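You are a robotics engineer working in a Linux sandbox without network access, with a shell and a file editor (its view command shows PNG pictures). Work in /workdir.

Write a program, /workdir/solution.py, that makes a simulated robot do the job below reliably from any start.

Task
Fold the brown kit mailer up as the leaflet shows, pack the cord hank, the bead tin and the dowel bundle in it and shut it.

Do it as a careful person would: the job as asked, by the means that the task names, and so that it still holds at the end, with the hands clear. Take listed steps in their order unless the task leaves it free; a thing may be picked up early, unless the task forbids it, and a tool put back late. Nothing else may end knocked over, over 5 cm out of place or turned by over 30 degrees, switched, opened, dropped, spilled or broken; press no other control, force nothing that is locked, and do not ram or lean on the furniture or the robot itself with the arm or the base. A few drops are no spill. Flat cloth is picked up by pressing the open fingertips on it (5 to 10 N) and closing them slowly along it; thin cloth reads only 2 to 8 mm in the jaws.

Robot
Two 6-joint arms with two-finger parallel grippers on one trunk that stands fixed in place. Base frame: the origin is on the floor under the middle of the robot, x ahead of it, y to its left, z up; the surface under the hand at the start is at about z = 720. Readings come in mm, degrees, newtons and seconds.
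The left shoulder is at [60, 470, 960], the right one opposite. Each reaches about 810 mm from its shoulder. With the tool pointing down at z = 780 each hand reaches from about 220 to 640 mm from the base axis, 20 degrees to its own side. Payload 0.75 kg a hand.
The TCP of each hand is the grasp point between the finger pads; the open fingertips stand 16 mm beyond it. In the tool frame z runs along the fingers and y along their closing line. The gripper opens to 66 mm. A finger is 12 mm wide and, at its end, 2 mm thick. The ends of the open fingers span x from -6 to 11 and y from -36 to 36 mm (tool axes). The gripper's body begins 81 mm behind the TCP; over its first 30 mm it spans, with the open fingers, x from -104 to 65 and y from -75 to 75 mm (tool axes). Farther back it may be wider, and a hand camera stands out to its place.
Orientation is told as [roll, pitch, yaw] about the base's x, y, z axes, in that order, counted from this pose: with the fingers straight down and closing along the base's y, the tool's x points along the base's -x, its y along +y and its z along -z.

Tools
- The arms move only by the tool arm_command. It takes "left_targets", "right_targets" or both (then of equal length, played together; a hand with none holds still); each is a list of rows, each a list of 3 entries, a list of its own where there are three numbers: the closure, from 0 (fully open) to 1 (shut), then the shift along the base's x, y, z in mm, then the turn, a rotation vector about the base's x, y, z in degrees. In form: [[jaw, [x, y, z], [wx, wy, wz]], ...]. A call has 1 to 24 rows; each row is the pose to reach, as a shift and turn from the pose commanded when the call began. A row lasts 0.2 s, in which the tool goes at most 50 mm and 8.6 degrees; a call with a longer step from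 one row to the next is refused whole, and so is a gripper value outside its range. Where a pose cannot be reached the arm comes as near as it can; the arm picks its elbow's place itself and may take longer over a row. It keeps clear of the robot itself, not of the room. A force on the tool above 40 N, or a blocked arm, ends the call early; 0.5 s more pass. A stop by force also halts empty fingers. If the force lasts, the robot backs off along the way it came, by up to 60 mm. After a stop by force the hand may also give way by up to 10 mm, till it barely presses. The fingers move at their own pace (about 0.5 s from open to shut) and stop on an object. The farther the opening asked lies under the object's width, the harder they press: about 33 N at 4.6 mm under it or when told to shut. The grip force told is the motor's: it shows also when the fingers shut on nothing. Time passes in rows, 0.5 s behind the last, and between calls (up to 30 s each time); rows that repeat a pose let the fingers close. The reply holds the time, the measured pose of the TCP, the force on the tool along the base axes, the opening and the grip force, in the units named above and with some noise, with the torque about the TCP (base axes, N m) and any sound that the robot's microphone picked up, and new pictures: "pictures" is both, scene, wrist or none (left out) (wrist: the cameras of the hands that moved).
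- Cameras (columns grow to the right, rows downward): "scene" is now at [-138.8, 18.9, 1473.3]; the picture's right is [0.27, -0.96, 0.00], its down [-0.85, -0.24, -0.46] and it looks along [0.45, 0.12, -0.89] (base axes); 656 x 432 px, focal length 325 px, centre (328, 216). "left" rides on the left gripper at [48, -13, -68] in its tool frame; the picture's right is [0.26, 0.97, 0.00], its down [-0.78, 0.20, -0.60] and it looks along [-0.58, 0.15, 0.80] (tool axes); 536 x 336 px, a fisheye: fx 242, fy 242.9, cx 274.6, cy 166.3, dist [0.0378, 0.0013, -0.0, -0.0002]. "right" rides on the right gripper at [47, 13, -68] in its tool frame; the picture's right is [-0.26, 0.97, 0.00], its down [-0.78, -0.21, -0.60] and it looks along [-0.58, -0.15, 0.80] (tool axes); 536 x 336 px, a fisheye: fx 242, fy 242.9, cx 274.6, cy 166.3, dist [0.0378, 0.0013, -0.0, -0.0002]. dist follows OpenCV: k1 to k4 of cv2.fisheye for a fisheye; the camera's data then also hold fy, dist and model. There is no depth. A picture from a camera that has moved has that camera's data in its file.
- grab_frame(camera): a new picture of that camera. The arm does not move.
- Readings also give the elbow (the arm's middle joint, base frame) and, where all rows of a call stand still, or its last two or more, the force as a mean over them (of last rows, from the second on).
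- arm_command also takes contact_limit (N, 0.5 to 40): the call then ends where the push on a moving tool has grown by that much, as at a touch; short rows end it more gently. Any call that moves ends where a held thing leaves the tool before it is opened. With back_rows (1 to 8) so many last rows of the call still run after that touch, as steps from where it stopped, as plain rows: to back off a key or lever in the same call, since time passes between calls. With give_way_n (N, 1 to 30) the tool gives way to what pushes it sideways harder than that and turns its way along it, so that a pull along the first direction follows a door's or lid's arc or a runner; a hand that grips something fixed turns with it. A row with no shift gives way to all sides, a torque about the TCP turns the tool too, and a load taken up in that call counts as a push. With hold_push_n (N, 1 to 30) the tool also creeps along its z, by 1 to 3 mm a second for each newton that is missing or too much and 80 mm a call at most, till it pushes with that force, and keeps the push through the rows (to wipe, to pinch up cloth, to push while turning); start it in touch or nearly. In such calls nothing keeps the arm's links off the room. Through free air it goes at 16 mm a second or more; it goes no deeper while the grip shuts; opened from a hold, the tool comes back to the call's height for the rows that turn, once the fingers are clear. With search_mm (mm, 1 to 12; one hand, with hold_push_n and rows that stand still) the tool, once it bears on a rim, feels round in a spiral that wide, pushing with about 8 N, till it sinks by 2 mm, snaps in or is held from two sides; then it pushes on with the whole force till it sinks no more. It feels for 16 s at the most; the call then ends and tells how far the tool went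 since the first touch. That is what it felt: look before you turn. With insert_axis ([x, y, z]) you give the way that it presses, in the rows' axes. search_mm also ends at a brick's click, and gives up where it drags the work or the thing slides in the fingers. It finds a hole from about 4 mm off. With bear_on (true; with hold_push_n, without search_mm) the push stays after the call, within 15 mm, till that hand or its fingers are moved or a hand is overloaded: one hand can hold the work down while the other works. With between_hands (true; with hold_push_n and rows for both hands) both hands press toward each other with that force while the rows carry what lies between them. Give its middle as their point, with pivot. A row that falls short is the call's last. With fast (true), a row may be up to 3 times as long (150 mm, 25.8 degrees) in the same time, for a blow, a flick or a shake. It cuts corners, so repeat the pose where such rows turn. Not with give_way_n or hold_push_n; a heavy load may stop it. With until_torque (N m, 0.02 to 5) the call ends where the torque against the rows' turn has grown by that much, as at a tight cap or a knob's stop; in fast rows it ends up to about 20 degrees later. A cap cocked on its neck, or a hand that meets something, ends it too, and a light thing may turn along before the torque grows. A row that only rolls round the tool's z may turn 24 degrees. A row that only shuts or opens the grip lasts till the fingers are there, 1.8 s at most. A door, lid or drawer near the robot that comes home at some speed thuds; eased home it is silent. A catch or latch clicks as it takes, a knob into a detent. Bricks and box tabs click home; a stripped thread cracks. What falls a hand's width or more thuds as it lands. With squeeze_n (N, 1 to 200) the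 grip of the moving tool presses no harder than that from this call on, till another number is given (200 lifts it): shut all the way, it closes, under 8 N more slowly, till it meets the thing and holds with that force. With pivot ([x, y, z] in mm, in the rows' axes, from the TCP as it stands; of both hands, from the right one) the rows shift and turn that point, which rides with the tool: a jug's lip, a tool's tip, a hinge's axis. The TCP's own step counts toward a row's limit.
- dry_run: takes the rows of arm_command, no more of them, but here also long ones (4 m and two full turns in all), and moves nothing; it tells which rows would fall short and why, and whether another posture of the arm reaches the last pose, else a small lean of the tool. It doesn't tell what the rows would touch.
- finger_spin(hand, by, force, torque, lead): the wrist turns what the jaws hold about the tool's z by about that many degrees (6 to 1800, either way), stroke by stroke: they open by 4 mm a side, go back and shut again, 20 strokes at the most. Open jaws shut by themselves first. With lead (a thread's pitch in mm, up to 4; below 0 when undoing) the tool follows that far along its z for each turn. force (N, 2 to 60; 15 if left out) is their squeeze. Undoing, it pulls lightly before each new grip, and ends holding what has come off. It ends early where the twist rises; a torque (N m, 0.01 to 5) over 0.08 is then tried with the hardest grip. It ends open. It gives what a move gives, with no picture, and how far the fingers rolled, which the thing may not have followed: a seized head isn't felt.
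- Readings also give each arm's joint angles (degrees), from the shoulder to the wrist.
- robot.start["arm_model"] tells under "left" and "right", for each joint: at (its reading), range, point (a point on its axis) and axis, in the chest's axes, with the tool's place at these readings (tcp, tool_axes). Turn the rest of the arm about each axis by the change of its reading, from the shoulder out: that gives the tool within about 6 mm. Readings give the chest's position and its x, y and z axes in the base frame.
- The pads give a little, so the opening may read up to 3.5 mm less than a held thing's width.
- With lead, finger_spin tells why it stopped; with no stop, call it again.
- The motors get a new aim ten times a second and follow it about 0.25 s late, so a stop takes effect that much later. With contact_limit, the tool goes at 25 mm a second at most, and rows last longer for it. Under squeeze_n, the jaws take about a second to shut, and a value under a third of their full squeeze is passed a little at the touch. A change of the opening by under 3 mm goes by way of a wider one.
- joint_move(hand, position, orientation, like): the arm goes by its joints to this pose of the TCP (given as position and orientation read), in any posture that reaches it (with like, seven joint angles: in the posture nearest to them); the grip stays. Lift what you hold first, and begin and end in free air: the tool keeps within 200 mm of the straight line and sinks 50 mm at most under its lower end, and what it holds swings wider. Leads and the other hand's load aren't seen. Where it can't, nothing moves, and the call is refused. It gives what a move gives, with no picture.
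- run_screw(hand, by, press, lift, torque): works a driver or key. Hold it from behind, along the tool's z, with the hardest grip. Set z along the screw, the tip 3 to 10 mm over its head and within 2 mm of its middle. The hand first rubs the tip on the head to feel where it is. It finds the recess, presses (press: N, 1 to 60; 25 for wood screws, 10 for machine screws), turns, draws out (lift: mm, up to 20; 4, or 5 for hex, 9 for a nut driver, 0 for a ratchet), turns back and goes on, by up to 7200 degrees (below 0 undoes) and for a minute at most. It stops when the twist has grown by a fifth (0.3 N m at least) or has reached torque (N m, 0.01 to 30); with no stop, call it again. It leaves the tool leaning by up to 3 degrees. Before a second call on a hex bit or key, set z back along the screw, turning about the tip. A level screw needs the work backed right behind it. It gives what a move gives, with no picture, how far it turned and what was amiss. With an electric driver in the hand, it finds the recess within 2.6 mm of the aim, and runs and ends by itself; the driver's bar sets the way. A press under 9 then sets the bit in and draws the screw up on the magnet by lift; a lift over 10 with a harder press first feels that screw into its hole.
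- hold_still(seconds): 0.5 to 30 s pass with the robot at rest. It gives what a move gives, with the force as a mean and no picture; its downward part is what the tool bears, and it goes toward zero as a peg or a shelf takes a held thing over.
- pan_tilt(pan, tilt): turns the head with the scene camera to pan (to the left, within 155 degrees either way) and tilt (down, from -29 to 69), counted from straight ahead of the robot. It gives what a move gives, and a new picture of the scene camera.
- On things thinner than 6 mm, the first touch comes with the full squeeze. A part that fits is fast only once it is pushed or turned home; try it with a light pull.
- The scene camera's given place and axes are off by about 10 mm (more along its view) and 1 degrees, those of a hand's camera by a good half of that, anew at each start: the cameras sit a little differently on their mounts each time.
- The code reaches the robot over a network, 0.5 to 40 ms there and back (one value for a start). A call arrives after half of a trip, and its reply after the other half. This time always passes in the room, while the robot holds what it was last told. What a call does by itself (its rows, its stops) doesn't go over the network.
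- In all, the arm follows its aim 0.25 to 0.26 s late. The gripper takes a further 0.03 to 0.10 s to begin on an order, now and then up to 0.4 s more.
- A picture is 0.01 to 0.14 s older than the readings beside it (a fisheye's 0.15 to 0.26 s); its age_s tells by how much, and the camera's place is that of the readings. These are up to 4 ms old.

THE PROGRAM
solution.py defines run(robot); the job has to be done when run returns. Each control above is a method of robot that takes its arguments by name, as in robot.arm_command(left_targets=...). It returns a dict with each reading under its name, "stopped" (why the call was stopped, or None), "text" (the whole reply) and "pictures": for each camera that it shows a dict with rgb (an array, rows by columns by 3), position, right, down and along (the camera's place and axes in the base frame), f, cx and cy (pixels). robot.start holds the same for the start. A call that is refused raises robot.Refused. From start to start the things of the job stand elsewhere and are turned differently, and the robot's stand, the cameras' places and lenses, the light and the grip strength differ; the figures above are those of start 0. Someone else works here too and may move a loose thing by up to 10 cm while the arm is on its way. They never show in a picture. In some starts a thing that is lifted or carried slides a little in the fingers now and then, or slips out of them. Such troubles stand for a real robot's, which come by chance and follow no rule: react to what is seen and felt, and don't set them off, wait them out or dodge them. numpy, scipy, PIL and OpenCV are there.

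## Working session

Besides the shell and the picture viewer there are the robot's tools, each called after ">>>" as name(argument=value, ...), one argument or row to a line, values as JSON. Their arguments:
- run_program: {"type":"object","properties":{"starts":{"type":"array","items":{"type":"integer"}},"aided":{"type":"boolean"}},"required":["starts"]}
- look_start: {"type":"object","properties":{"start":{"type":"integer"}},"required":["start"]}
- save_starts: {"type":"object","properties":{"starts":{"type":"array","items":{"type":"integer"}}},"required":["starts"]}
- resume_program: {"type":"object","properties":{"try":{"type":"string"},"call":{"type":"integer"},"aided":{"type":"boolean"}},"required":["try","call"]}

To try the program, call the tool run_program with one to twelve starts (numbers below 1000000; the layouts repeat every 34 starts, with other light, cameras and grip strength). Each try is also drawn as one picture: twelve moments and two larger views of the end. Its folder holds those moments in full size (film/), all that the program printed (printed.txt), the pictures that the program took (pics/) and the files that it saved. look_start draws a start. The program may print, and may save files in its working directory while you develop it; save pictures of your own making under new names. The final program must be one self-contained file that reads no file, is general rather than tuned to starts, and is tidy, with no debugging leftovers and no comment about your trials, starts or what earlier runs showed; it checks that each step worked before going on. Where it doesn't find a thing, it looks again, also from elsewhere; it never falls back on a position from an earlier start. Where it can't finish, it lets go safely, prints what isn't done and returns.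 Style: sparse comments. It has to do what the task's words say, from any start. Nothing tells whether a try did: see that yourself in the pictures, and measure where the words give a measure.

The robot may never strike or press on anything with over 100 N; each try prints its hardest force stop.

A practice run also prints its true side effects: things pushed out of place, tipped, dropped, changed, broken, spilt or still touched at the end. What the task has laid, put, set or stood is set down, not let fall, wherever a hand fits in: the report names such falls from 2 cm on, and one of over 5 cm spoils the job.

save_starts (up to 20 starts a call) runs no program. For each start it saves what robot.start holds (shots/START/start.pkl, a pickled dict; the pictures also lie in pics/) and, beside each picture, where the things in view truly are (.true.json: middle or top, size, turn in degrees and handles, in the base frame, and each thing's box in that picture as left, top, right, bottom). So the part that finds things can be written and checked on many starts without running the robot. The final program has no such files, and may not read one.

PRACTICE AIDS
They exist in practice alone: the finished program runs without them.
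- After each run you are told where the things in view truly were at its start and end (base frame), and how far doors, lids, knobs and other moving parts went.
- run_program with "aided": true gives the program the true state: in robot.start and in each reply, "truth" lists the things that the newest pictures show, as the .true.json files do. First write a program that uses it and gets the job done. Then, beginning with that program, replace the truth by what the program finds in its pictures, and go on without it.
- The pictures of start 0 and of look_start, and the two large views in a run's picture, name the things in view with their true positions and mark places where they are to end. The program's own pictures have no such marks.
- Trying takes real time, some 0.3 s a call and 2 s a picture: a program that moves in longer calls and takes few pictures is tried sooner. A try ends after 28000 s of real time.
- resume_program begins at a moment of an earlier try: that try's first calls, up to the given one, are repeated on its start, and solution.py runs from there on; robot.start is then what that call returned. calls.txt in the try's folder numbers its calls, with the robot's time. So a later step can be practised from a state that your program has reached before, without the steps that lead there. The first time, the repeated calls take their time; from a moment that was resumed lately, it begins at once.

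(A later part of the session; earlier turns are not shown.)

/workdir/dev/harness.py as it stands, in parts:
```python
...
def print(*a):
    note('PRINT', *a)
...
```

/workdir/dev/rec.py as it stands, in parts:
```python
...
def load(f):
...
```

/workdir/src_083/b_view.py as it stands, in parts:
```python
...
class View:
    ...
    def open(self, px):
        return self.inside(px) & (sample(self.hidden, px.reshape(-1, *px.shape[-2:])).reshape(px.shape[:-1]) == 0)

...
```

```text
truly, at the end (base frame, mm): brown kit mailer right wall top middle [401.0, -87.0, 780.0], turned to 85.9 degrees (shut 90.0, open 0.0); brown kit mailer left wall top middle [406.0, 93.0, 780.0], turned to 88.5 degrees (shut 90.0, open 0.0); brown kit mailer right front ear middle [368.0, -86.0, 752.0], turned to 89.4 degrees (shut 90.0, open 0.0); brown kit mailer left front ear middle [372.0, 94.0, 752.0], turned to 89.4 degrees (shut 90.0, open 0.0); brown kit mailer right outer wall middle [401.0, -91.0, 751.0], turned to 89.5 degrees (shut 90.0, open 0.0); brown kit mailer right lid wing middle [402.0, -77.0, 756.0], turned to 96.3 degrees (shut 90.0, open 0.0); brown kit mailer right inner wall middle [401.0, -84.0, 752.0], turned to 93.4 degrees (shut 90.0, open 0.0); brown kit mailer left outer wall middle [406.0, 96.0, 751.0], turned to 89.5 degrees (shut 90.0, open 0.0); brown kit mailer left lid wing middle [406.0, 83.0, 756.0], turned to 94.5 degrees (shut 90.0, open 0.0); brown kit mailer left inner wall middle [406.0, 89.0, 751.0], turned to 90.8 degrees (shut 90.0, open 0.0); brown kit mailer lid middle [404.0, 3.0, 777.0], turned to 91.2 degrees (shut 90.0, open 0.0); brown kit mailer front wall middle [346.0, 4.0, 750.0], turned to 83.8 degrees (shut 90.0, open 0.0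); brown kit mailer tuck flap middle [352.0, 4.0, 749.0], turned to 88.2 degrees (shut 90.0, open 0.0); brown kit mailer back wall middle [457.0, 2.0, 751.0], turned to 91.3 degrees (shut 90.0, open 0.0); yellow cord peg middle [327.0, 417.0, 730.0], turned -90.0 degrees; yellow swag cord middle [239.0, 485.0, 724.0]
truly, parts that move: brown kit mailer right back ear turns from 90 (shut) to 0 (open) degrees: 0 at the start, -18.7 to 144.1 on the way, 89.4 at the end; brown kit mailer right wall top turns from 90 (shut) to 0 (open) degrees: 0 at the start, -0.7 to 97.9 on the way, 85.9 at the end; brown kit mailer right inner wall turns from 90 (shut) to 0 (open) degrees: 0 at the start, 0 to 109.4 on the way, 93.4 at the end; brown kit mailer right outer wall turns from 90 (shut) to 0 (open) degrees: -0 at the start, -0.1 to 90.6 on the way, 89.5 at the end; brown kit mailer right lid wing turns from 90 (shut) to 0 (open) degrees: 0 at the start, -17.1 to 162.2 on the way, 96.3 at the end; brown kit mailer left lid wing turns from 90 (shut) to 0 (open) degrees: 0 at the start, 0 to 159.2 on the way, 94.5 at the end; brown kit mailer left back ear turns from 90 (shut) to 0 (open) degrees: 0 at the start, -18.7 to 144.4 on the way, 89.5 at the end; brown kit mailer back wall turns from 90 (shut) to 0 (open) degrees: -0 at the start, -0 to 95.4 on the way, 91.3 at the end

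start 190: the program ran to its end; ended at 1217 s after 520 calls; force stops 0; side effects: none; picture: runs/086_start190/film.png
truly, at the start (base frame, mm): brown kit mailer middle [282.0, -105.0, 721.0], turned -101.0 degrees; cord hank middle [315.0, 170.0, 730.0], turned 141.0 degrees; brown kit mailer inside top [286.0, -106.0, 723.0], turned -101.0 degrees; bead tin middle [495.0, 84.0, 730.0], turned 176.0 degrees; dowel bundle middle [436.0, -321.0, 728.0], turned 153.0 degrees; brown kit mailer left wall top middle [312.0, 47.0, 721.0], turned to 0.0 degrees (shut 90.0, open 0.0); brown kit mailer left inner wall middle [319.0, 78.0, 721.0], turned to 0.0 degrees (shut 90.0, open 0.0); brown kit mailer left outer wall middle [306.0, 15.0, 721.0], turned to -0.0 degrees (shut 90.0, open 0.0); brown kit mailer left back ear middle [384.0, -10.0, 721.0], turned to 0.0 degrees (shut 90.0, open 0.0); brown kit mailer right back ear middle [339.0, -232.0, 721.0], turned to 0.0 degrees (shut 90.0, open 0.0); brown kit mailer right lid wing middle [423.0, -239.0, 721.0], turned to 0.0 degrees (shut 90.0, open 0.0); brown kit mailer left front ear middle [224.0, 23.0, 721.0], turned to -0.0 degrees (shut 90.0, open 0.0); brown kit mailer right wall top middle [251.0, -257.0, 721.0], turned to 0.0 degrees (shut 90.0, open 0.0); brown kit mailer right inner wall middle [245.0, -288.0, 721.0], turned to 0.0 degrees (shut 90.0, open 0.0); brown kit mailer right outer wall middle [257.0, -225.0, 721.0], turned to -0.0 degrees (shut 90.0, open 0.0); brown kit mailer left lid wing middle [464.0, -37.0, 721.0], turned to 0.0 degrees (shut 90.0, open 0.0)
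truly, at the end (base frame, mm): brown kit mailer left wall top middle [386.0, 73.0, 780.0], turned to 84.0 degrees (shut 90.0, open 0.0); brown kit mailer right wall top middle [392.0, -107.0, 780.0], turned to 81.3 degrees (shut 90.0, open 0.0); brown kit mailer left front ear middle [352.0, 72.0, 752.0], turned to 89.4 degrees (shut 90.0, open 0.0); brown kit mailer right front ear middle [359.0, -108.0, 752.0], turned to 89.4 degrees (shut 90.0, open 0.0); brown kit mailer left outer wall middle [386.0, 76.0, 751.0], turned to 89.5 degrees (shut 90.0, open 0.0); brown kit mailer left inner wall middle [386.0, 69.0, 752.0], turned to 95.3 degrees (shut 90.0, open 0.0); brown kit mailer left lid wing middle [391.0, 63.0, 756.0], turned to 95.8 degrees (shut 90.0, open 0.0); brown kit mailer right outer wall middle [392.0, -110.0, 751.0], turned to 89.5 degrees (shut 90.0, open 0.0); brown kit mailer right inner wall middle [392.0, -103.0, 752.0], turned to 97.9 degrees (shut 90.0, open 0.0); brown kit mailer right lid wing middle [396.0, -98.0, 756.0], turned to 91.3 degrees (shut 90.0, open 0.0); brown kit mailer lid middle [393.0, -17.0, 777.0], turned to 95.0 degrees (shut 90.0, open 0.0); brown kit mailer front wall middle [332.0, -19.0, 750.0], turned to 83.3 degrees (shut 90.0, open 0.0); brown kit mailer tuck flap middle [339.0, -19.0, 749.0], turned to 84.0 degrees (shut 90.0, open 0.0); yellow cord peg middle [327.0, 267.0, 730.0], turned -90.0 degrees; brown kit mailer back wall middle [444.0, -15.0, 751.0], turned to 87.5 degrees (shut 90.0, open 0.0); yellow swag cord middle [239.0, 335.0, 724.0]
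truly, parts that move: brown kit mailer left wall top turns from 90 (shut) to 0 (open) degrees: 0 at the start, -0.9 to 86.8 on the way, 84 at the end; brown kit mailer left inner wall turns from 90 (shut) to 0 (open) degrees: 0 at the start, 0 to 109.8 on the way, 95.3 at the end; brown kit mailer left outer wall turns from 90 (shut) to 0 (open) degrees: -0 at the start, -0.3 to 91.6 on the way, 89.5 at the end; brown kit mailer left back ear turns from 90 (shut) to 0 (open) degrees: 0 at the start, -14.4 to 145.4 on the way, 89.4 at the end; brown kit mailer right back ear turns from 90 (shut) to 0 (open) degrees: 0 at the start, -14.4 to 140.5 on the way, 89.4 at the end; brown kit mailer right lid wing turns from 90 (shut) to 0 (open) degrees: 0 at the start, -19.1 to 154 on the way, 91.3 at the end; brown kit mailer left front ear turns from 90 (shut) to 0 (open) degrees: -0 at the start, -6.7 to 148.8 on the way, 89.4 at the end; brown kit mailer right wall top turns from 90 (shut) to 0 (open) degrees: 0 at the start, -1 to 86.1 on the way, 81.3 at the end
```

```bash
cd /workdir; rm -rf src_086; cp -r src src_086; for d in runs/086_start*; do echo "## ${d:9}: $(grep -E 'PRINT|GAVE|CRASH' $d/out.txt | cut -c7-90 | tr '\n' ';') $(grep seen $d/out.txt | tail -1 | cut -c1-150)"; done; cat > dev/seq.py <<'E'
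import pickle,glob,itertools,sys
for d in sorted(glob.glob('/workdir/runs/%s_start*'%sys.argv[1])):
    L=pickle.load(open(d+'/log.pkl','rb')); seq=[]; hand=''; clicks=[]
    for e in L:
        w=[x.split(':')[0] for x in e['where']]
        k=[x for x in w if x in('carry','drag','shut','press_lid','pack','park','fold_wing','crease_wing','fold_tuck','roll_over','latch','crease_side','pry_side','turn_ears','raise_front','lift_front','raise_back','lift_lid','observe')]
        if k: seq.append(k[-1] if 'observe' not in k else 'observe')
        if w[:1]==['shut']: hand=[h for h in e['tips'] if e['tips'][h][4]] or hand
        n=' '.join(e['ex']).count('click')
        if n: clicks.append('%s%d'%(w[0][:5],n))
    print(d[18:],' '.join({'carry':'CARRY','press_lid':'PRESS','latch':'LATCH'}.get(k,''.join(p[0] for p in k.split('_')) if '_' in k else k[:4]) for k,_ in itertools.groupby(seq) if k!='observe'),hand,clicks)
E
python3 dev/seq.py 086
```

```text
## start190:  520 seen [398. -14.   2.]  s0.99 Lid=99(95) Tk=78(84)
## start201:  475 seen [394.  11.   2.]  s0.98 Lid=91(91) Tk=86(88)
## start203:  534 seen [404.   7.  -1.]  s1.00 Lid=93(91) Tk=84(88)
## start206:  483 seen [392. -23.  -3.]  s0.97 Lid=93(91) Tk=84(88)
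## start207:  474 seen [414.  10.   0.]  s0.94 Lid=101(95) Tk=77(84)
## start209: move the dowel bundle out of the way: the dowel bundle is not in the fingers; 489 seen [416.  11.   0.]  s0.97 Lid=95(91) Tk=82(88)
## start210:  521 seen [406. -19.  -0.]  s1.00 Lid=93(91) Tk=84(88)
## start212: pack the cord hank: stopped in row 2 (left hand): the force on the tool passed its l; 461 seen [397. -12.   0.]  s0.93 Lid=97(91) Tk=81(88)
## start214:  456 seen [401.  10.   1.]  s0.99 Lid=96(91) Tk=82(88)
## start216:  474 seen [400.   6.   1.]  s1.00 Lid=96(91) Tk=82(88)
## start43:  476 seen [401.  22.   3.]  s0.99 Lid=94(91) Tk=83(88)
## start66: lift the lid: a flap slid off the right fingertip; 504 seen [409. -37.  -3.] err [ 2.4 -4.2 -1.1] s0.99 Lid=102(96) Tk=76(83)
start190 park drag ll drag rb lf rf te te ps cs ro LATCH ps cs ro LATCH pack pack pack ft cw fw cw fw shut ['left'] ['latch2', 'latch2']
start201 park drag drag ll drag rb lf rf te te ps cs ro ps cs ro pack pack pack ft cw fw cw fw shut ['left'] ['latch2', 'latch2']
start203 park drag ll drag rb lf rf te te ps cs ro ro LATCH ps cs ro ro pack pack pack ft cw CARRY fw cw fw shut ['right'] ['latch2', 'latch2']
start206 park drag drag ll drag rb lf rf te te ps cs ro ps cs ro pack pack pack ft cw fw cw fw shut ['right'] ['latch2', 'latch2']
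start207 park drag ll drag rb lf rf te te ps cs ro LATCH ps cs ro pack pack pack ft cw fw cw fw shut ['left'] ['latch2', 'latch2']
start209 park park drag ll drag rb lf rf te te ps cs ro ps cs ro ro pack pack pack ft cw fw cw fw shut ['left'] ['latch2', 'latch2']
start210 park drag ll drag rb lf rf te te ps cs ro LATCH ps ps cs ro LATCH pack pack pack ft cw fw cw fw shut ['right'] ['latch2', 'latch2']
start212 park drag ll drag rb lf rf te te ps cs ro ps cs ro pack pack pack ft cw fw cw fw shut ['right'] ['latch2', 'latch2']
start214 park drag ll drag rb lf rf te te ps cs ro ps cs ro pack pack pack ft cw fw cw fw shut ['left'] ['latch2', 'latch2']
start216 park drag ll drag rb lf rf rf te te ps cs ro LATCH ps cs ro pack pack pack ft cw fw cw fw shut ['left'] ['latch2', 'latch2']
start43 park drag ll drag rb lf rf rf te te ps cs ro ps cs ro pack pack pack ft cw fw cw fw shut ['left'] ['latch2', 'latch2']
start66 park drag drag ll ll drag rb lf rf rf te te ps cs ro ps cs ro pack pack pack ft cw fw cw fw shut ['right'] ['latch2', 'latch2']
```

View /workdir/runs/086_start190/film.png

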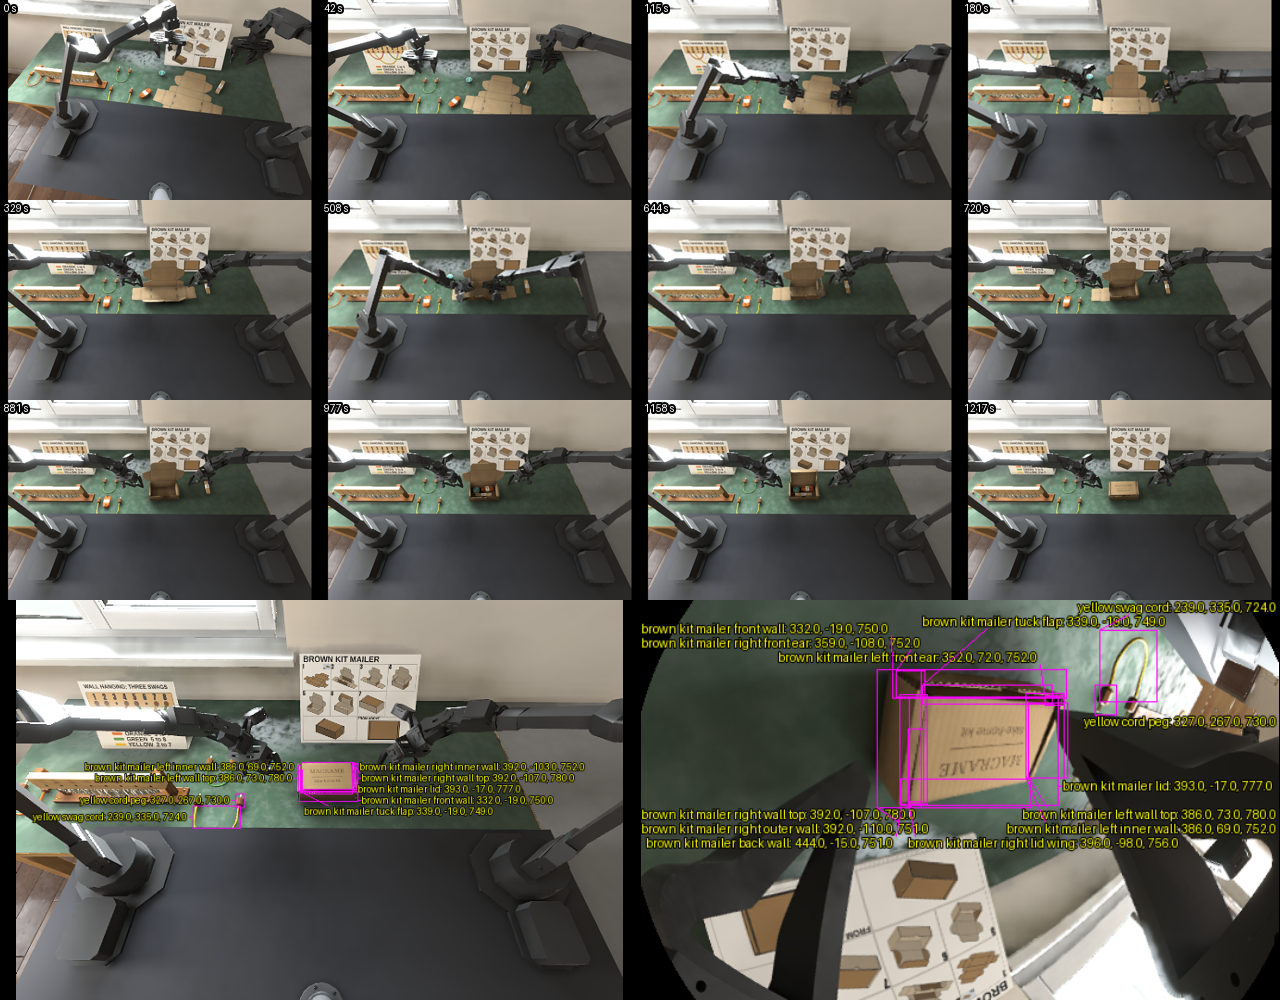

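```bash
cd /workdir && cat dev/lg.py; python3 dev/lg.py 086_start207 458 474 '^(B|F|Lid|Tk)$' | cut -c1-170; python3 dev/lg.py 086_start214 446 456 '^(B|F|Lid|Tk)$' | cut -c1-170
```

```text
#!/usr/bin/env python3
"lg.py run from to [angles regex]: call by call"
import sys,glob,pickle,re,numpy as np
np.set_printoptions(precision=1,suppress=True,linewidth=200)
src=open('/workdir/dev/harness.py').read(); exec(src[src.index('def panel_name'):src.index('def print')])
d=sorted(glob.glob('/workdir/runs/%s*'%sys.argv[1]),key=len)[0]; a,b=int(sys.argv[2]),int(sys.argv[3]); pat=sys.argv[4] if len(sys.argv)>4 else '.'
for e in pickle.load(open(d+'/log.pkl','rb')):
    if not a<=e['n']<=b: continue
    s='%d %s'%(e['n'],'<'.join(w if i==0 or 1 else w for i,w in enumerate([w for w in e['where'] if not w.startswith(('reach','views','lift'))][:1])))
    for h,(p,aim,f,gap,moved) in e['tips'].items():
        if moved or e['k']=='hold_still': s+=' %s(%.0f %.0f %.1f)e(%.0f %.0f %.0f)f(%.0f %.0f %.0f)g%.0f'%(h[0].upper(),*p,*(p-aim),*f,gap)
    t=e['truth'].get('brown kit mailer')
    if t: s+=' box %d %d %d %d/%d'%(*t['centre'],t['yaw']+90,t['tilt'])
    for n,t in sorted(e['truth'].items()):
        k=short(panel_name(n)) if 'now' in t else ''.join(w[0] for w in n.split())
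        if 'now' in t and re.fullmatch(pat,k) and abs(t['now'])>.6: s+=' %s=%.0f'%(k,t['now'])
        elif 'now' not in t and pat!='.' and re.fullmatch(pat,k): s+=' %s=%s'%(k,(*map(int,t['centre']),int(t['yaw']),int(t['tilt'])))
    print(s,*[x for x in e['ex'] if x])
458 shut:1585 L(72 85 164.4)e(-1 -1 -1)f(16 -5 -7)g66 box 401 9 721 1/0 B=84 F=84 Lid=1 Tk=64
459 shut:1586 L(55 53 158.3)e(-2 -2 1)f(1 0 3)g66 box 401 9 721 1/0 F=84 Lid=2 Tk=64
460 shut:1587 L(43 56 153.8)e(5 1 6)f(11 -4 -3)g42 box 401 9 721 1/0 F=84 Lid=11 Tk=86
461 shut:1589 L(17 55 143.6)e(5 0 8)f(8 -4 -0)g41 box 401 9 721 1/0 F=84 Lid=21 Tk=100
462 shut:1589 L(-3 53 127.2)e(3 -2 5)f(7 -3 -1)g40 box 401 9 721 1/0 Lid=36 Tk=105
463 shut:1589 L(-18 53 110.5)e(0 -2 3)f(5 -1 -0)g41 box 401 9 721 1/0 Lid=50 Tk=105
464 shut:1589 L(-28 52 94.3)e(-2 -3 1)f(1 -3 6)g41 box 401 9 721 1/0 Tk=103
465 unpin:1053 R(-12 -120 88.8)e(1 1 1)f(7 7 -5)g0 box 401 9 721 1/0 Lid=62 Tk=102
466 shut:1589 L(-33 53 76.9)e(-2 -2 1)f(1 -0 8)g41 box 403 9 721 1/0 Lid=74 Tk=101
467 shut:1592 L(-45 57 68.5)e(2 2 -3)f(-4 3 7)g56 box 403 10 721 1/0 F=84 Tk=89
468 shut:1593 L(-51 55 61.0)e(1 0 -0)f(-4 3 11)g64 box 403 10 721 1/0 F=84 Tk=84
469 shut:1594 L(-53 56 59.9)e(-1 1 -1)f(3 -3 17)g64 box 403 10 721 1/0 F=84 Tk=84
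470 shut:1595 L(-54 56 59.9)e(-2 1 -1)f(1 -1 18)g64 R(-14 -121 90.9)e(-1 -1 3)f(4 3 -4)g0 box 403 10 721 1/0 F=84 Tk=84
471 shut:1597 L(-45 56 89.0)e(-0 1 -4)f(1 -2 -8)g64 box 403 10 721 1/0 Lid=95
472 travel:1011 L(-79 126 160.6)e(-4 -17 -16)f(8 -4 -3)g64 R(-36 -131 121.2)e(39 12 -56)f(7 7 -4)g66 box 403 10 721 1/0 Lid=95
473 travel:1011 L(-75 146 172.5)e(-0 3 -5)f(6 -3 -4)g64 R(-74 -144 176.8)e(1 -1 -0)f(8 5 -3)g66 box 403 10 721 1/0 Lid=95
474 look_down:1076 B=88 F=84 Lid=95 Tk=84
446 shut:1589 L(-29 52 93.8)e(-3 -3 0)f(1 -1 7)g41 box 398 7 721 1/0 Tk=111
447 unpin:1053 R(-12 -120 88.9)e(1 0 1)f(7 6 -6)g0 box 398 7 721 1/0 Lid=58 Tk=110
448 shut:1589 L(-33 53 77.6)e(-2 -2 1)f(1 -1 9)g41 box 400 8 721 1/0 Lid=69 Tk=110
449 shut:1592 L(-46 58 67.4)e(1 3 -4)f(-5 3 7)g56 box 401 9 721 1/0 F=84 Tk=93
450 shut:1593 L(-52 55 61.4)e(-0 0 0)f(-3 3 13)g64 box 401 9 721 1/0 F=84 Tk=88
451 shut:1594 L(-52 55 60.6)e(-0 0 -1)f(-1 -1 19)g64 box 401 9 721 1/0 F=84 Tk=88
452 shut:1595 L(-53 55 60.6)e(-1 0 -1)f(-0 -1 20)g64 R(-13 -122 91.1)e(-0 -1 3)f(4 4 -4)g0 box 401 9 721 1/0 F=84 Lid=91 Tk=88
453 shut:1597 L(-44 56 88.9)e(0 1 -4)f(2 -1 -7)g64 box 401 9 721 1/0 Lid=91
454 travel:1011 L(-79 126 159.9)e(-4 -17 -17)f(7 -6 -3)g64 R(-36 -132 121.1)e(39 11 -56)f(7 7 -5)g66 box 401 9 721 1/0 Lid=91
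455 travel:1011 L(-74 147 171.9)e(1 4 -5)f(5 -3 -3)g64 R(-74 -143 176.5)e(1 -0 -0)f(8 5 -3)g66 box 401 9 721 1/0 Lid=91
456 look_down:1076 B=91 F=84 Lid=91 Tk=88
```

```bash
cd /workdir && grep -n -E 'seen|==' runs/086_start190/out.txt | sed -n 14,26p | cut -c1-160; python3 dev/lg.py 086_start190 268 312 'rO|rT|rI' | cut -c1-150
```

```text
19:== roll the side walls  call 224 clock 580 real 550
20:240 seen [403. -18.   4.]  s0.96 rO=6(0) rT=-1(1) rI=9(16)
21:254 seen [404. -18.   4.]  s0.96 rO=47(50) rT=40(46) rI=31(18)
23:283 seen [398. -15.   4.]  s0.95 rFE=101(89) rO=89(90) rT=62(79) rI=112(100)
25:294 seen [398. -14.   5.]  s0.96 rFE=102(89) rO=89(90) rT=57(79) rI=116(100)
26:302 seen [399. -14.   5.]  s0.96 
27:320 seen [399. -14.   5.]  s0.96 lO=4(0) lT=-3(6) lI=11(10)
28:334 seen [400. -15.   5.]  s0.92 lO=47(49) lT=40(46) lI=20(12)
31:364 seen [399. -17.   5.]  s0.96 lO=89(90) lT=78(70) lI=104(105)
33:376 seen [399. -16.   4.]  s0.96 lO=89(90) lT=69(80) lI=120(99)
34:384 seen [399. -16.   4.]  s0.97 
35:== pack the things  call 384 clock 900 real 820
37:399 seen [399. -15.   4.]  s0.97 
268 latch:1466 R(-5 -90 33.5)e(-1 0 1)f(0 0 24)g9 box 387 -16 722 4/0 rI=108 rO=90 rT=70
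269 latch:1466 R(-5 -90 33.7)e(-1 0 1)f(2 1 28)g9 box 388 -16 722 4/1 rI=109 rO=90 rT=70
270 latch:1466 R(-5 -90 33.7)e(-1 -0 1)f(2 1 30)g9 box 388 -16 723 4/1 rI=109 rO=90 rT=70
271 latch:1466 R(-5 -90 33.2)e(-1 0 0)f(3 1 31)g9 box 388 -16 723 4/1 rI=109 rO=90 rT=70
272 latch:1468 R(-5 -89 34.8)e(-0 1 2)f(-1 -2 -6)g18 box 388 -21 723 4/1 rI=99 rO=89 rT=64
273 latch:1461 R(-3 -87 25.8)e(1 3 6)f(-4 -4 8)g8 box 390 -13 724 4/1 rI=108 rO=90 rT=72
274 latch:1466 R(-3 -89 26.0)e(1 2 1)f(8 9 11)g8 box 390 -14 726 4/3 rI=106 rO=90 rT=74
275 latch:1466 R(-3 -90 25.7)e(1 1 1)f(5 3 18)g8 box 390 -14 727 4/3 rI=105 rO=90 rT=75
276 latch:1466 R(-3 -90 25.7)e(1 0 1)f(6 5 23)g8 box 389 -15 726 4/3 rI=104 rO=90 rT=76
277 latch:1466 R(-4 -90 25.6)e(0 -0 1)f(4 3 27)g8 box 389 -15 726 4/3 rI=102 rO=90 rT=78
278 latch:1466 R(-4 -91 25.5)e(0 -0 1)f(2 1 27)g8 box 389 -15 726 4/3 rI=101 rO=90 rT=80
279 latch:1468 R(-5 -91 29.1)e(-1 0 4)f(-1 -1 -6)g18 box 388 -18 721 4/0 rI=100 rO=90 rT=79
280 latch:1472 R(-4 -89 86.5)e(0 2 2)f(1 1 -5)g34 box 388 -18 721 4/0 rI=100 rO=90 rT=79
281 travel:1011 L(-45 109 151.4)e(30 -34 -26)f(7 -9 -3)g66 R(-63 -139 136.2)e(12 4 -41)f(8 6 -4)g66 box 388 -18 721 4/0 rI=100 rO=90 rT=79
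282 travel:1011 L(-75 146 174.3)e(-0 3 -3)f(7 -6 -3)g66 R(-76 -141 179.5)e(-1 2 3)f(7 5 -2)g66 box 388 -18 721 4/0 rI=100 rO=90 rT=79
283 look_down:1076 box 388 -18 721 4/0 rI=100 rO=90 rT=79
284 travel:1011 R(-7 -88 94.7)e(-3 2 -0)f(-7 -6 2)g40 box 388 -18 721 4/0 rI=100 rO=90 rT=79
285 latch:1456 R(-6 -89 72.3)e(-2 2 0)f(0 1 4)g40 box 388 -18 721 4/0 rI=100 rO=90 rT=79
286 latch:1456 R(-4 -92 71.1)e(0 -1 -1)f(1 1 4)g40 box 388 -18 721 4/0 rI=100 rO=90 rT=79
287 latch:1457 R(-3 -91 33.4)e(1 -1 1)f(0 2 4)g40 box 388 -18 721 4/0 rI=100 rO=90 rT=79
288 latch:1461 R(-2 -92 31.5)e(2 -1 1)f(-2 -2 5)g8 box 388 -14 724 4/2 rI=101 rO=90 rT=79
289 latch:1466 R(-1 -92 31.7)e(3 -2 1)f(3 2 17)g8 box 388 -14 724 4/2 rI=101 rO=90 rT=80
290 latch:1466 R(-1 -93 31.6)e(3 -2 1)f(1 1 24)g8 box 388 -14 725 4/2 rI=100 rO=90 rT=80 heard: click, click
291 latch:1468 R(4 -95 34.9)e(5 -3 3)f(-1 -1 -7)g18 box 389 -16 721 4/0 rI=100 rO=90 rT=79
292 latch:1472 R(0 -90 89.7)e(4 0 5)f(0 0 -6)g34 box 389 -16 721 4/0 rI=100 rO=90 rT=79
293 travel:1011 L(-75 145 174.3)e(-0 2 -3)f(6 -6 -2)g66 R(-72 -144 178.2)e(3 -1 1)f(9 5 -2)g66 box 389 -16 721 4/0 rI=100 rO=90 rT=79
294 look_down:1076 box 389 -16 721 4/0 rI=100 rO=90 rT=79
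295 travel:1011 R(0 -87 96.0)e(0 0 1)f(-6 -7 1)g0 box 389 -16 721 4/0 rI=100 rO=90 rT=79
296 press_ridge:1485 R(1 -87 73.3)e(1 0 1)f(2 3 3)g0 box 389 -16 721 4/0 rI=100 rO=90 rT=79
297 press_ridge:1486 R(-0 -87 61.1)e(-0 0 -2)f(4 4 12)g0 box 389 -16 721 4/0 rI=100 rO=90 rT=79
298 press_ridge:1490 R(0 -87 61.1)e(0 -0 -2)f(7 5 23)g0 box 389 -16 721 4/0 rI=98 rO=90 rT=81
299 unpin:1053 R(1 -88 92.9)e(1 -1 -0)f(-1 -1 -7)g0 box 389 -16 721 4/0 rI=98 rO=90 rT=82
300 travel:1011 L(-76 145 174.9)e(-1 2 -2)f(4 -5 -4)g66 R(-50 -128 129.0)e(25 15 -48)f(8 5 -3)g66 box 389 -16 721 4/0 rI=98 rO=90 rT=82
301 travel:1011 L(-76 145 175.1)e(-1 2 -2)f(4 -3 -3)g66 R(-75 -142 176.5)e(0 1 -0)f(9 4 -2)g66 box 389 -16 721 4/0 rI=98 rO=90 rT=82
302 look_down:1076 box 389 -16 721 4/0 rI=98 rO=90 rT=82
303 travel:1011 L(-4 192 52.8)e(-4 -3 8)f(-5 6 1)g56 R(-37 -100 151.1)e(-37 -62 61)f(-7 -6 -1)g0 box 389 -16 721 4/0 rI=98 rO=90 rT=82
304 travel:1011 L(1 196 45.1)e(1 0 0)f(-5 4 1)g56 R(-1 -40 88.9)e(-1 -2 -1)f(-1 -2 3)g0 box 389 -16 721 4/0 rI=98 rO=90 rT=82
305 hold:1018 R(-0 -38 12.7)e(-0 -0 3)f(-4 -4 4)g0 box 389 -16 721 4/0 rI=98 rO=90 rT=82
306 hold:1019 R(-1 -39 2.4)e(-1 -1 -1)f(-1 -1 24)g0 box 389 -16 721 4/0 rI=98 rO=90 rT=82
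307 pry:1210 L(2 194 14.0)e(2 -1 2)f(0 -0 4)g56 box 389 -16 721 4/0 rI=98 rO=90 rT=82
308 pry:1210 L(-0 196 9.6)e(-0 1 -2)f(0 1 3)g56 box 389 -16 721 4/0 rI=98 rO=90 rT=82
309 pry:1210 L(-1 196 10.4)e(-1 0 -1)f(-1 1 -5)g56 box 389 -16 721 4/0 rI=98 rO=90 rT=82
310 pry:1211 L(-1 195 3.0)e(-1 -0 0)f(3 -5 12)g56 box 389 -16 721 4/0 rI=98 rO=90 rT=82
311 pry:1216 L(-0 186 3.0)e(-0 2 -0)f(-3 14 8)g58 box 389 -16 721 4/0 rI=98 rO=90 rT=82
312 pry:1216 L(-1 186 3.1)e(0 0 0)f(7 1 -6)g58 box 389 -16 721 4/0 rI=98 rO=90 rT=82
```

```bash
cd /workdir && grep -E 'locate|PRINT|search' runs/086_start209/out.txt | head -8 | cut -c1-200; python3 dev/lg.py 086_start209 20 40 'db' | cut -c1-200;  grep -E 'locate|PRINT' runs/086_start212/out.txt | cut -c1-120; n=$(grep 'passed its limit' runs/086_start212/out.txt | head -1 | awk '{print $2}'); python3 dev/lg.py 086_start212 $((n-10)) $((n+5)) 'ch|B' | cut -c1-200
```

```text
 19 search 6 bead 0.96 [ -3.   1. 143.] cord 0.96 [-2.  0.  4.] dowe 0.85 [ -2.   2. 181.]
 20 locate dowel bundle [ 464. -281.   95.] [ 465.  -282.6  -86.3]
PRINT move the dowel bundle out of the way: the dowel bundle is not in the fingers
 30 search 6 dowe 0.76 [ -3.   2. 181.]
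 30 locate dowel bundle [ 503. -219.   94.] [ 506.  -221.6  -86.3]
 31 locate dowel bundle [ 504. -219.   95.] [ 506.  -221.6  -86.3]
357 locate cord hank [300. 325.   1.] [307.  323.4  -0.3]
369 locate cord hank [438. -17.  89.] [440.  -21.6  87.7]
20 travel:1011 R(167 -330 104.2)e(-2 1 -1)f(-7 -4 1)g66 box 306 39 722 -2/0 db=(461, -281, 728, -86, 0)
21 travel:1011 R(165 -312 75.5)e(-2 0 0)f(-8 -3 1)g49 box 306 39 722 -2/0 db=(461, -281, 728, -86, 0)
22 take:1694 R(167 -311 37.4)e(0 1 0)f(1 1 4)g49 box 306 39 722 -2/0 db=(472, -265, 728, -86, 0)
23 take:1695 R(167 -311 4.8)e(0 1 -0)f(1 1 3)g49 box 306 39 722 -2/0 db=(502, -220, 728, -86, 0)
24 take:1696 R(168 -311 4.4)e(1 0 -1)f(-2 -1 2)g0 box 306 39 722 -2/0 db=(502, -220, 728, -86, 0)
25 withdraw:1068 L(107 348 309.1)e(-1 1 -0)f(1 -0 -5)g66 box 306 39 722 -2/0 db=(502, -220, 728, -86, 0)
26 withdraw:1068 R(168 -314 75.0)e(1 -2 1)f(1 -1 -7)g0 box 306 39 722 -2/0 db=(502, -220, 728, -86, 0)
27 travel:1011 L(-75 144 176.1)e(-0 1 -1)f(7 -4 -2)g66 R(-75 -146 175.9)e(0 -3 -1)f(5 7 -2)g66 box 306 39 722 -2/0 db=(502, -220, 728, -86, 0)
28 look_down:1076 box 306 39 722 -2/0 db=(502, -220, 728, -86, 0)
29 travel:1011 L(109 349 238.6)e(-0 1 -1)f(-8 2 -2)g66 R(138 -414 240.4)e(0 -1 0)f(-8 -3 -2)g66 box 306 39 722 -2/0 db=(502, -220, 728, -86, 0)
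30 look_down:1076 box 306 39 722 -2/0 db=(502, -220, 728, -86, 0)
31 travel:1011 R(206 -269 105.6)e(-0 -1 1)f(-10 -6 2)g66 box 306 39 722 -2/0 db=(502, -220, 728, -86, 0)
32 travel:1011 R(206 -250 74.4)e(0 -1 -1)f(-9 -5 2)g49 box 306 39 722 -2/0 db=(502, -220, 728, -86, 0)
33 take:1694 R(206 -250 37.3)e(0 -1 0)f(1 -0 4)g49 box 306 39 722 -2/0 db=(502, -220, 728, -86, 0)
34 take:1695 R(204 -250 4.7)e(-1 -1 -0)f(-8 -4 4)g49 box 306 39 722 -2/0 db=(502, -220, 728, -86, 0)
35 take:1696 R(206 -249 3.8)e(0 0 -1)f(-7 -4 3)g24 box 306 39 722 -2/0 db=(503, -220, 728, -86, 0)
36 take:1699 R(205 -249 45.9)e(-0 -0 -1)f(5 2 -6)g24 box 306 39 722 -2/0 db=(502, -220, 770, -86, 0)
37 travel:1011 R(225 -310 47.4)e(1 -1 -0)f(13 5 -5)g24 box 306 39 722 -2/0 db=(517, -280, 772, -135, 1)
38 put:1708 R(224 -310 40.7)e(0 -1 2)f(3 1 2)g24 box 306 39 722 -2/0 db=(516, -281, 765, -136, 1)
39 put:1710 R(224 -310 4.1)e(0 -1 -1)f(-3 -1 3)g24 box 306 39 722 -2/0 db=(516, -281, 729, -136, 1)
40 put:1714 R(225 -310 4.1)e(1 -1 -1)f(2 0 2)g32 box 306 39 722 -2/0 db=(517, -280, 728, -136, 0)
 21 locate dowel bundle [ 433. -280.  140.] [ 437.3 -282.2  139.9]
 32 locate bead tin [414. 263.   0.] [412.3 261.8  67.9]
323 locate cord hank [460. 368.  28.] [ 456.3  364.8 -153.1]
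PRINT pack the cord hank: stopped in row 2 (left hand): the force on the tool passed its limit at 40 N (the readings are
340 locate cord hank [422. -32.  90.] [425.3 -36.2  89.9]
341 locate bead tin [400. 290.   0.] [398.3 287.8  67.9]
355 locate bead tin [422.  37.   0.] [420.3  35.8  -2.1]
356 locate dowel bundle [ 434. -313.   -1.] [ 436.3 -310.2  178.9]
369 locate dowel bundle [381. -15.  90.] [380.3 -15.2 -89.1]
326 take:1695 L(68 382 6.5)e(-1 0 1)f(-6 2 4)g66 box 399 -9 721 2/0 ch=(454, 370, 730, -153, 0)
327 take:1696 L(71 382 5.3)e(1 0 0)f(-5 2 4)g40 box 399 -9 721 2/0 ch=(454, 370, 730, -153, 0)
328 take:1699 L(69 383 45.2)e(-1 1 -2)f(1 -1 -7)g40 box 399 -9 721 2/0 ch=(452, 371, 770, -153, 1)
329 travel:1011 L(-26 253 166.4)e(-4 279 69)f(6 -7 -3)g40 box 399 -9 721 2/0 ch=(362, 245, 889, 121, 18)
330 travel:1011 L(-25 -24 95.9)e(-2 2 -1)f(-4 10 3)g40 box 399 -9 721 2/0 B=86 ch=(375, -31, 819, 91, 28)
331 put:1708 L(-14 -24 79.2)e(-0 2 -2)f(-4 11 3)g40 box 399 -9 721 2/0 B=86 ch=(386, -30, 803, 91, 28)
332 put:1708 L(-13 -26 80.8)e(1 0 -0)f(-5 11 1)g40 box 399 -9 721 2/0 B=86 ch=(387, -32, 804, 91, 28)
333 put:1710 L(24 -27 17.7)e(-1 -1 1)f(-6 11 4)g40 box 399 -9 721 2/0 B=86 ch=(424, -32, 742, 91, 28)
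334 put:1714 L(26 -29 18.0)e(-0 -3 1)f(-5 9 3)g48 box 399 -9 721 2/0 B=86 ch=(429, -31, 733, 91, 0)
335 put:1715 L(-12 -14 65.6)e(10 12 -31)f(16 -29 -19)g48 box 399 -9 721 2/0 B=86 ch=(429, -31, 733, 91, 0)
336 travel:1011 L(-20 -10 67.8)e(55 -153 -109)f(-4 12 1)g66 R(-77 -139 175.2)e(-2 4 -2)f(2 0 -1)g66 box 393 -8 721 1/0 B=86 ch=(423, -31, 733, 90, 0) stopped in row 2 (left hand): the force on the too
337 withdraw:1068 L(-44 -2 127.3)e(-2 -0 -7)f(5 -12 -4)g66 box 393 -8 721 1/0 B=86 ch=(423, -31, 733, 90, 0)
338 withdraw:1068 R(-77 -169 237.4)e(-1 -1 -1)f(1 1 -5)g66 box 393 -8 721 1/0 B=86 ch=(423, -31, 733, 90, 0)
339 travel:1011 L(-76 144 169.8)e(-1 1 -7)f(6 -6 -3)g66 R(-77 -143 174.8)e(-2 -0 -2)f(0 -0 4)g66 box 393 -8 721 1/0 ch=(423, -31, 733, 90, 0)
340 look_down:1076 box 393 -8 721 1/0 ch=(423, -31, 733, 90, 0)
341 travel:1011 L(-9 312 99.9)e(0 1 -5)f(-7 3 -0)g66 box 393 -8 721 1/0 ch=(423, -31, 733, 90, 0)
```

```bash
cd /workdir && ls && wc -l src/*.py && diff -r src src_086 && echo same && cat src/g_job.py
```

```text
__pycache__
build.sh
dev
mk.py
old
pics
runs
shots
solution.py
src
src_083
src_086
start0
tmp
  276 src/a_geom.py
  105 src/b_view.py
  171 src/c_blank.py
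   79 src/c_panels.py
  209 src/c_see.py
   84 src/c_things.py
  221 src/d_bench.py
  462 src/e_fold.py
  183 src/f_pack.py
  156 src/g_job.py
 1946 total
same


# ---------------------------------------------------------------- the job

class Job(Packer):
    leeway = 1.

    def try_once(self, what, act, panels=()):
        """Does a step as far as it goes, then looks at what has come of it."""
        try:
            act()
        except (Trouble, self.robot.Refused) as trouble:
            print('%s: %s' % (what, trouble))
            self.withdraw()
        self.observe(*panels)

    def attempt(self, what, done, act, panels, tries):
        for _ in range(tries):
            if not done():
                self.try_once(what, act, panels)
        return done()

    def ensure(self, what, done, act, *panels, tries=4):
        if not self.attempt(what, done, act, panels, tries):
            raise Trouble('could not ' + what)

    def within(self, low, high, *panels):
        return lambda: all(low <= self.angles[name] <= high for name in panels)

    def improve(self, what, panel, least, act, *others):
        """least: the angle that will do, and the one that is worth a second try."""
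        self.attempt(what, self.within(least[1], 115, panel), act, (panel, *others), 2)
        self.ensure(what, self.within(least[0], 115, panel), act, panel, *others, tries=2)

    def slide_to(self, goal):
        slide, near = (self.carry, vec(16, 28, 6)) if self.angles['front'] > 70 else (self.drag, vec(10, 15, 3.5))
        self.attempt('slide the mailer into place', lambda: (np.abs(self.box.values() - goal.values()) < near * self.leeway).all(),
                     lambda: slide(goal), (), 3)

    def in_place(self, act, stand=1):
        """The same act, once the mailer is where the hands reach best."""
        def placed():
            self.slide_to(self.stands[stand])
            try:
                act()
            except OutOfReach:
                self.leeway = .5
                raise
        return placed

    def set_up(self):
        for last in (False, False, True):
            try:
                self.calibrate()
                break
            except Trouble:
                if last:
                    raise
        self.survey()
        y = np.clip(self.box.y, -20, 10)
        self.stands = Frame(np.clip(self.box.x, 308, 320), y, 0), Frame(402, y, 0)

    def clear_table(self):
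        first, second = self.stands
        blank = (card_points(Frame(0, 0, 0), {}) * (1, 1, 0))[::3]
        busy = np.vstack([Frame(*(self.box.values() * (1 - f) + first.values() * f))(blank) for f in np.linspace(0, 1, 6)] +
                         [second(block((0, -130, 85, -265, 265), (0, -130, 85, -265, 265))),
                          first(block((0, 140, 205, -250, 0), (0, 140, 205, -250, 0)))])
        tree = cKDTree(busy)
        for name in sorted(SIZES, key=lambda name: -SIZES[name][0]):
            def clear():
                place = self.places[name]
                stretch = np.linalg.norm((place.origin - shoulder(self.hand_for(name)))[:2])
                return tree.query(footprint(name, place))[0].min() > 7 and stretch < 575
            self.handle(name, 'move the %s out of the way' % name, clear, lambda: self.park(name, busy))

    def handle(self, name, what, done, act):
        for _ in range(6):
            if done():
                return
            try:
                act()
            except (Trouble, self.robot.Refused) as trouble:
                print('%s: %s' % (what, trouble))
                self.put_back()
                self.withdraw()
                self.locate(name, self.observe())
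        if not done():
            raise Trouble('could not ' + what)

    def raise_walls(self):
        self.ensure('lift the lid', self.within(25, 100, 'back'), self.in_place(self.lift_lid, 0), 'back', 'lid', 'right wing', tries=7)
        self.ensure('raise the back wall', self.within(75, 100, 'back'), self.in_place(self.raise_back), 'back', 'lid', 'right wing')
        self.ensure('lift the front wall', self.within(24, 100, 'front'), self.in_place(self.lift_front), 'front', 'right front ear', tries=7)
        self.improve('raise the front wall', 'front', (76, 82), self.raise_front, 'right front ear', 'left front ear')

    def turn_in_ears(self):
        for hand in ('right', 'left'):
            ears = {wall: '%s %s ear' % (hand, wall) for wall in ('back', 'front')}
            turn_in = self.in_place(lambda: self.turn_ears(hand, [wall for wall, ear in ears.items() if self.angles[ear] < 74]))
            self.ensure('turn in the %s ears' % hand, self.within(74, 100, *ears.values()), turn_in, *ears, *ears.values())
        self.try_once('square the walls', lambda: self.square_walls('left'), ('front', 'back'))

    def roll_sides(self):
        for hand in ('right', 'left'):
            parts = [hand + ' ' + part for part in ('outer', 'top', 'inner')]

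            def rolled():
                return hand in self.latched and self.angles[parts[0]] > 78 and sum(map(self.angles.get, parts[1:])) > 150

            self.ensure('roll the %s wall' % hand, rolled, self.in_place(lambda: self.roll_side(hand)), *parts, tries=12)
            self.fixed.update(dict.fromkeys(parts + [hand + ' front ear', hand + ' back ear'], 90.))
            self.try_once('seat the %s wall' % hand, lambda: self.seat_side(hand))

    def packed(self, name):
        return (np.abs(self.box.local(self.places[name].origin)[:2]) < (48, 78)).all()

    def pack_things(self):
        for name in SLOTS_IN_BOX:
            self.handle(name, 'pack the ' + name, lambda: self.packed(name), lambda: self.pack(name))

    def fold_flaps(self):
        self.ensure('fold the tuck flap', self.within(48, 100, 'tuck'), self.in_place(lambda: self.fold_tuck('left')), 'tuck', 'back', 'lid')
        for hand in SIDE:
            wing, tops = hand + ' wing', [160, 158, 155, 150]
            self.ensure('crease the ' + wing, self.within(24, 115, wing), self.in_place(lambda: self.crease_wing(hand)), wing, 'back', 'lid')
            self.improve('fold the ' + wing, wing, (83, 86), self.in_place(lambda: self.fold_wing(hand, tops.pop())), 'back', 'lid')

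    def shut_lid(self):
        def close():
            if self.angles['lid'] > 68:
                return self.press_lid('left')
            if self.angles['lid'] > 18:
                self.try_once('open the lid again', self.in_place(lambda: self.fold_tuck('left')), ('lid', 'tuck', 'back'))
                self.fold_flaps()
            self.in_place(self.shut)()

        self.attempt('shut the lid', self.within(89, 105, 'lid'), close, ('lid', 'tuck'), 3)
        self.ensure('shut the lid', self.within(86, 105, 'lid'), close, 'lid', 'tuck', tries=2)

    STEPS = [('find the mailer and the things', set_up), ('clear the table', clear_table),
             ('raise the front and back walls', raise_walls), ('turn in the ears', turn_in_ears),
             ('roll the side walls', roll_sides), ('pack the things', pack_things),
             ('fold the wings and the tuck flap', fold_flaps), ('shut the lid', shut_lid)]


def run(robot):
    job = Job(robot)
    for i, (_, step) in enumerate(Job.STEPS):
        try:
            step(job)
        except (Trouble, robot.Refused) as trouble:
            job.withdraw()
            print('Stopped: %s. Not done: %s.' % (trouble, '; '.join(what for what, _ in Job.STEPS[i:])))
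            return
    print('The mailer is folded, packed and shut.')
```

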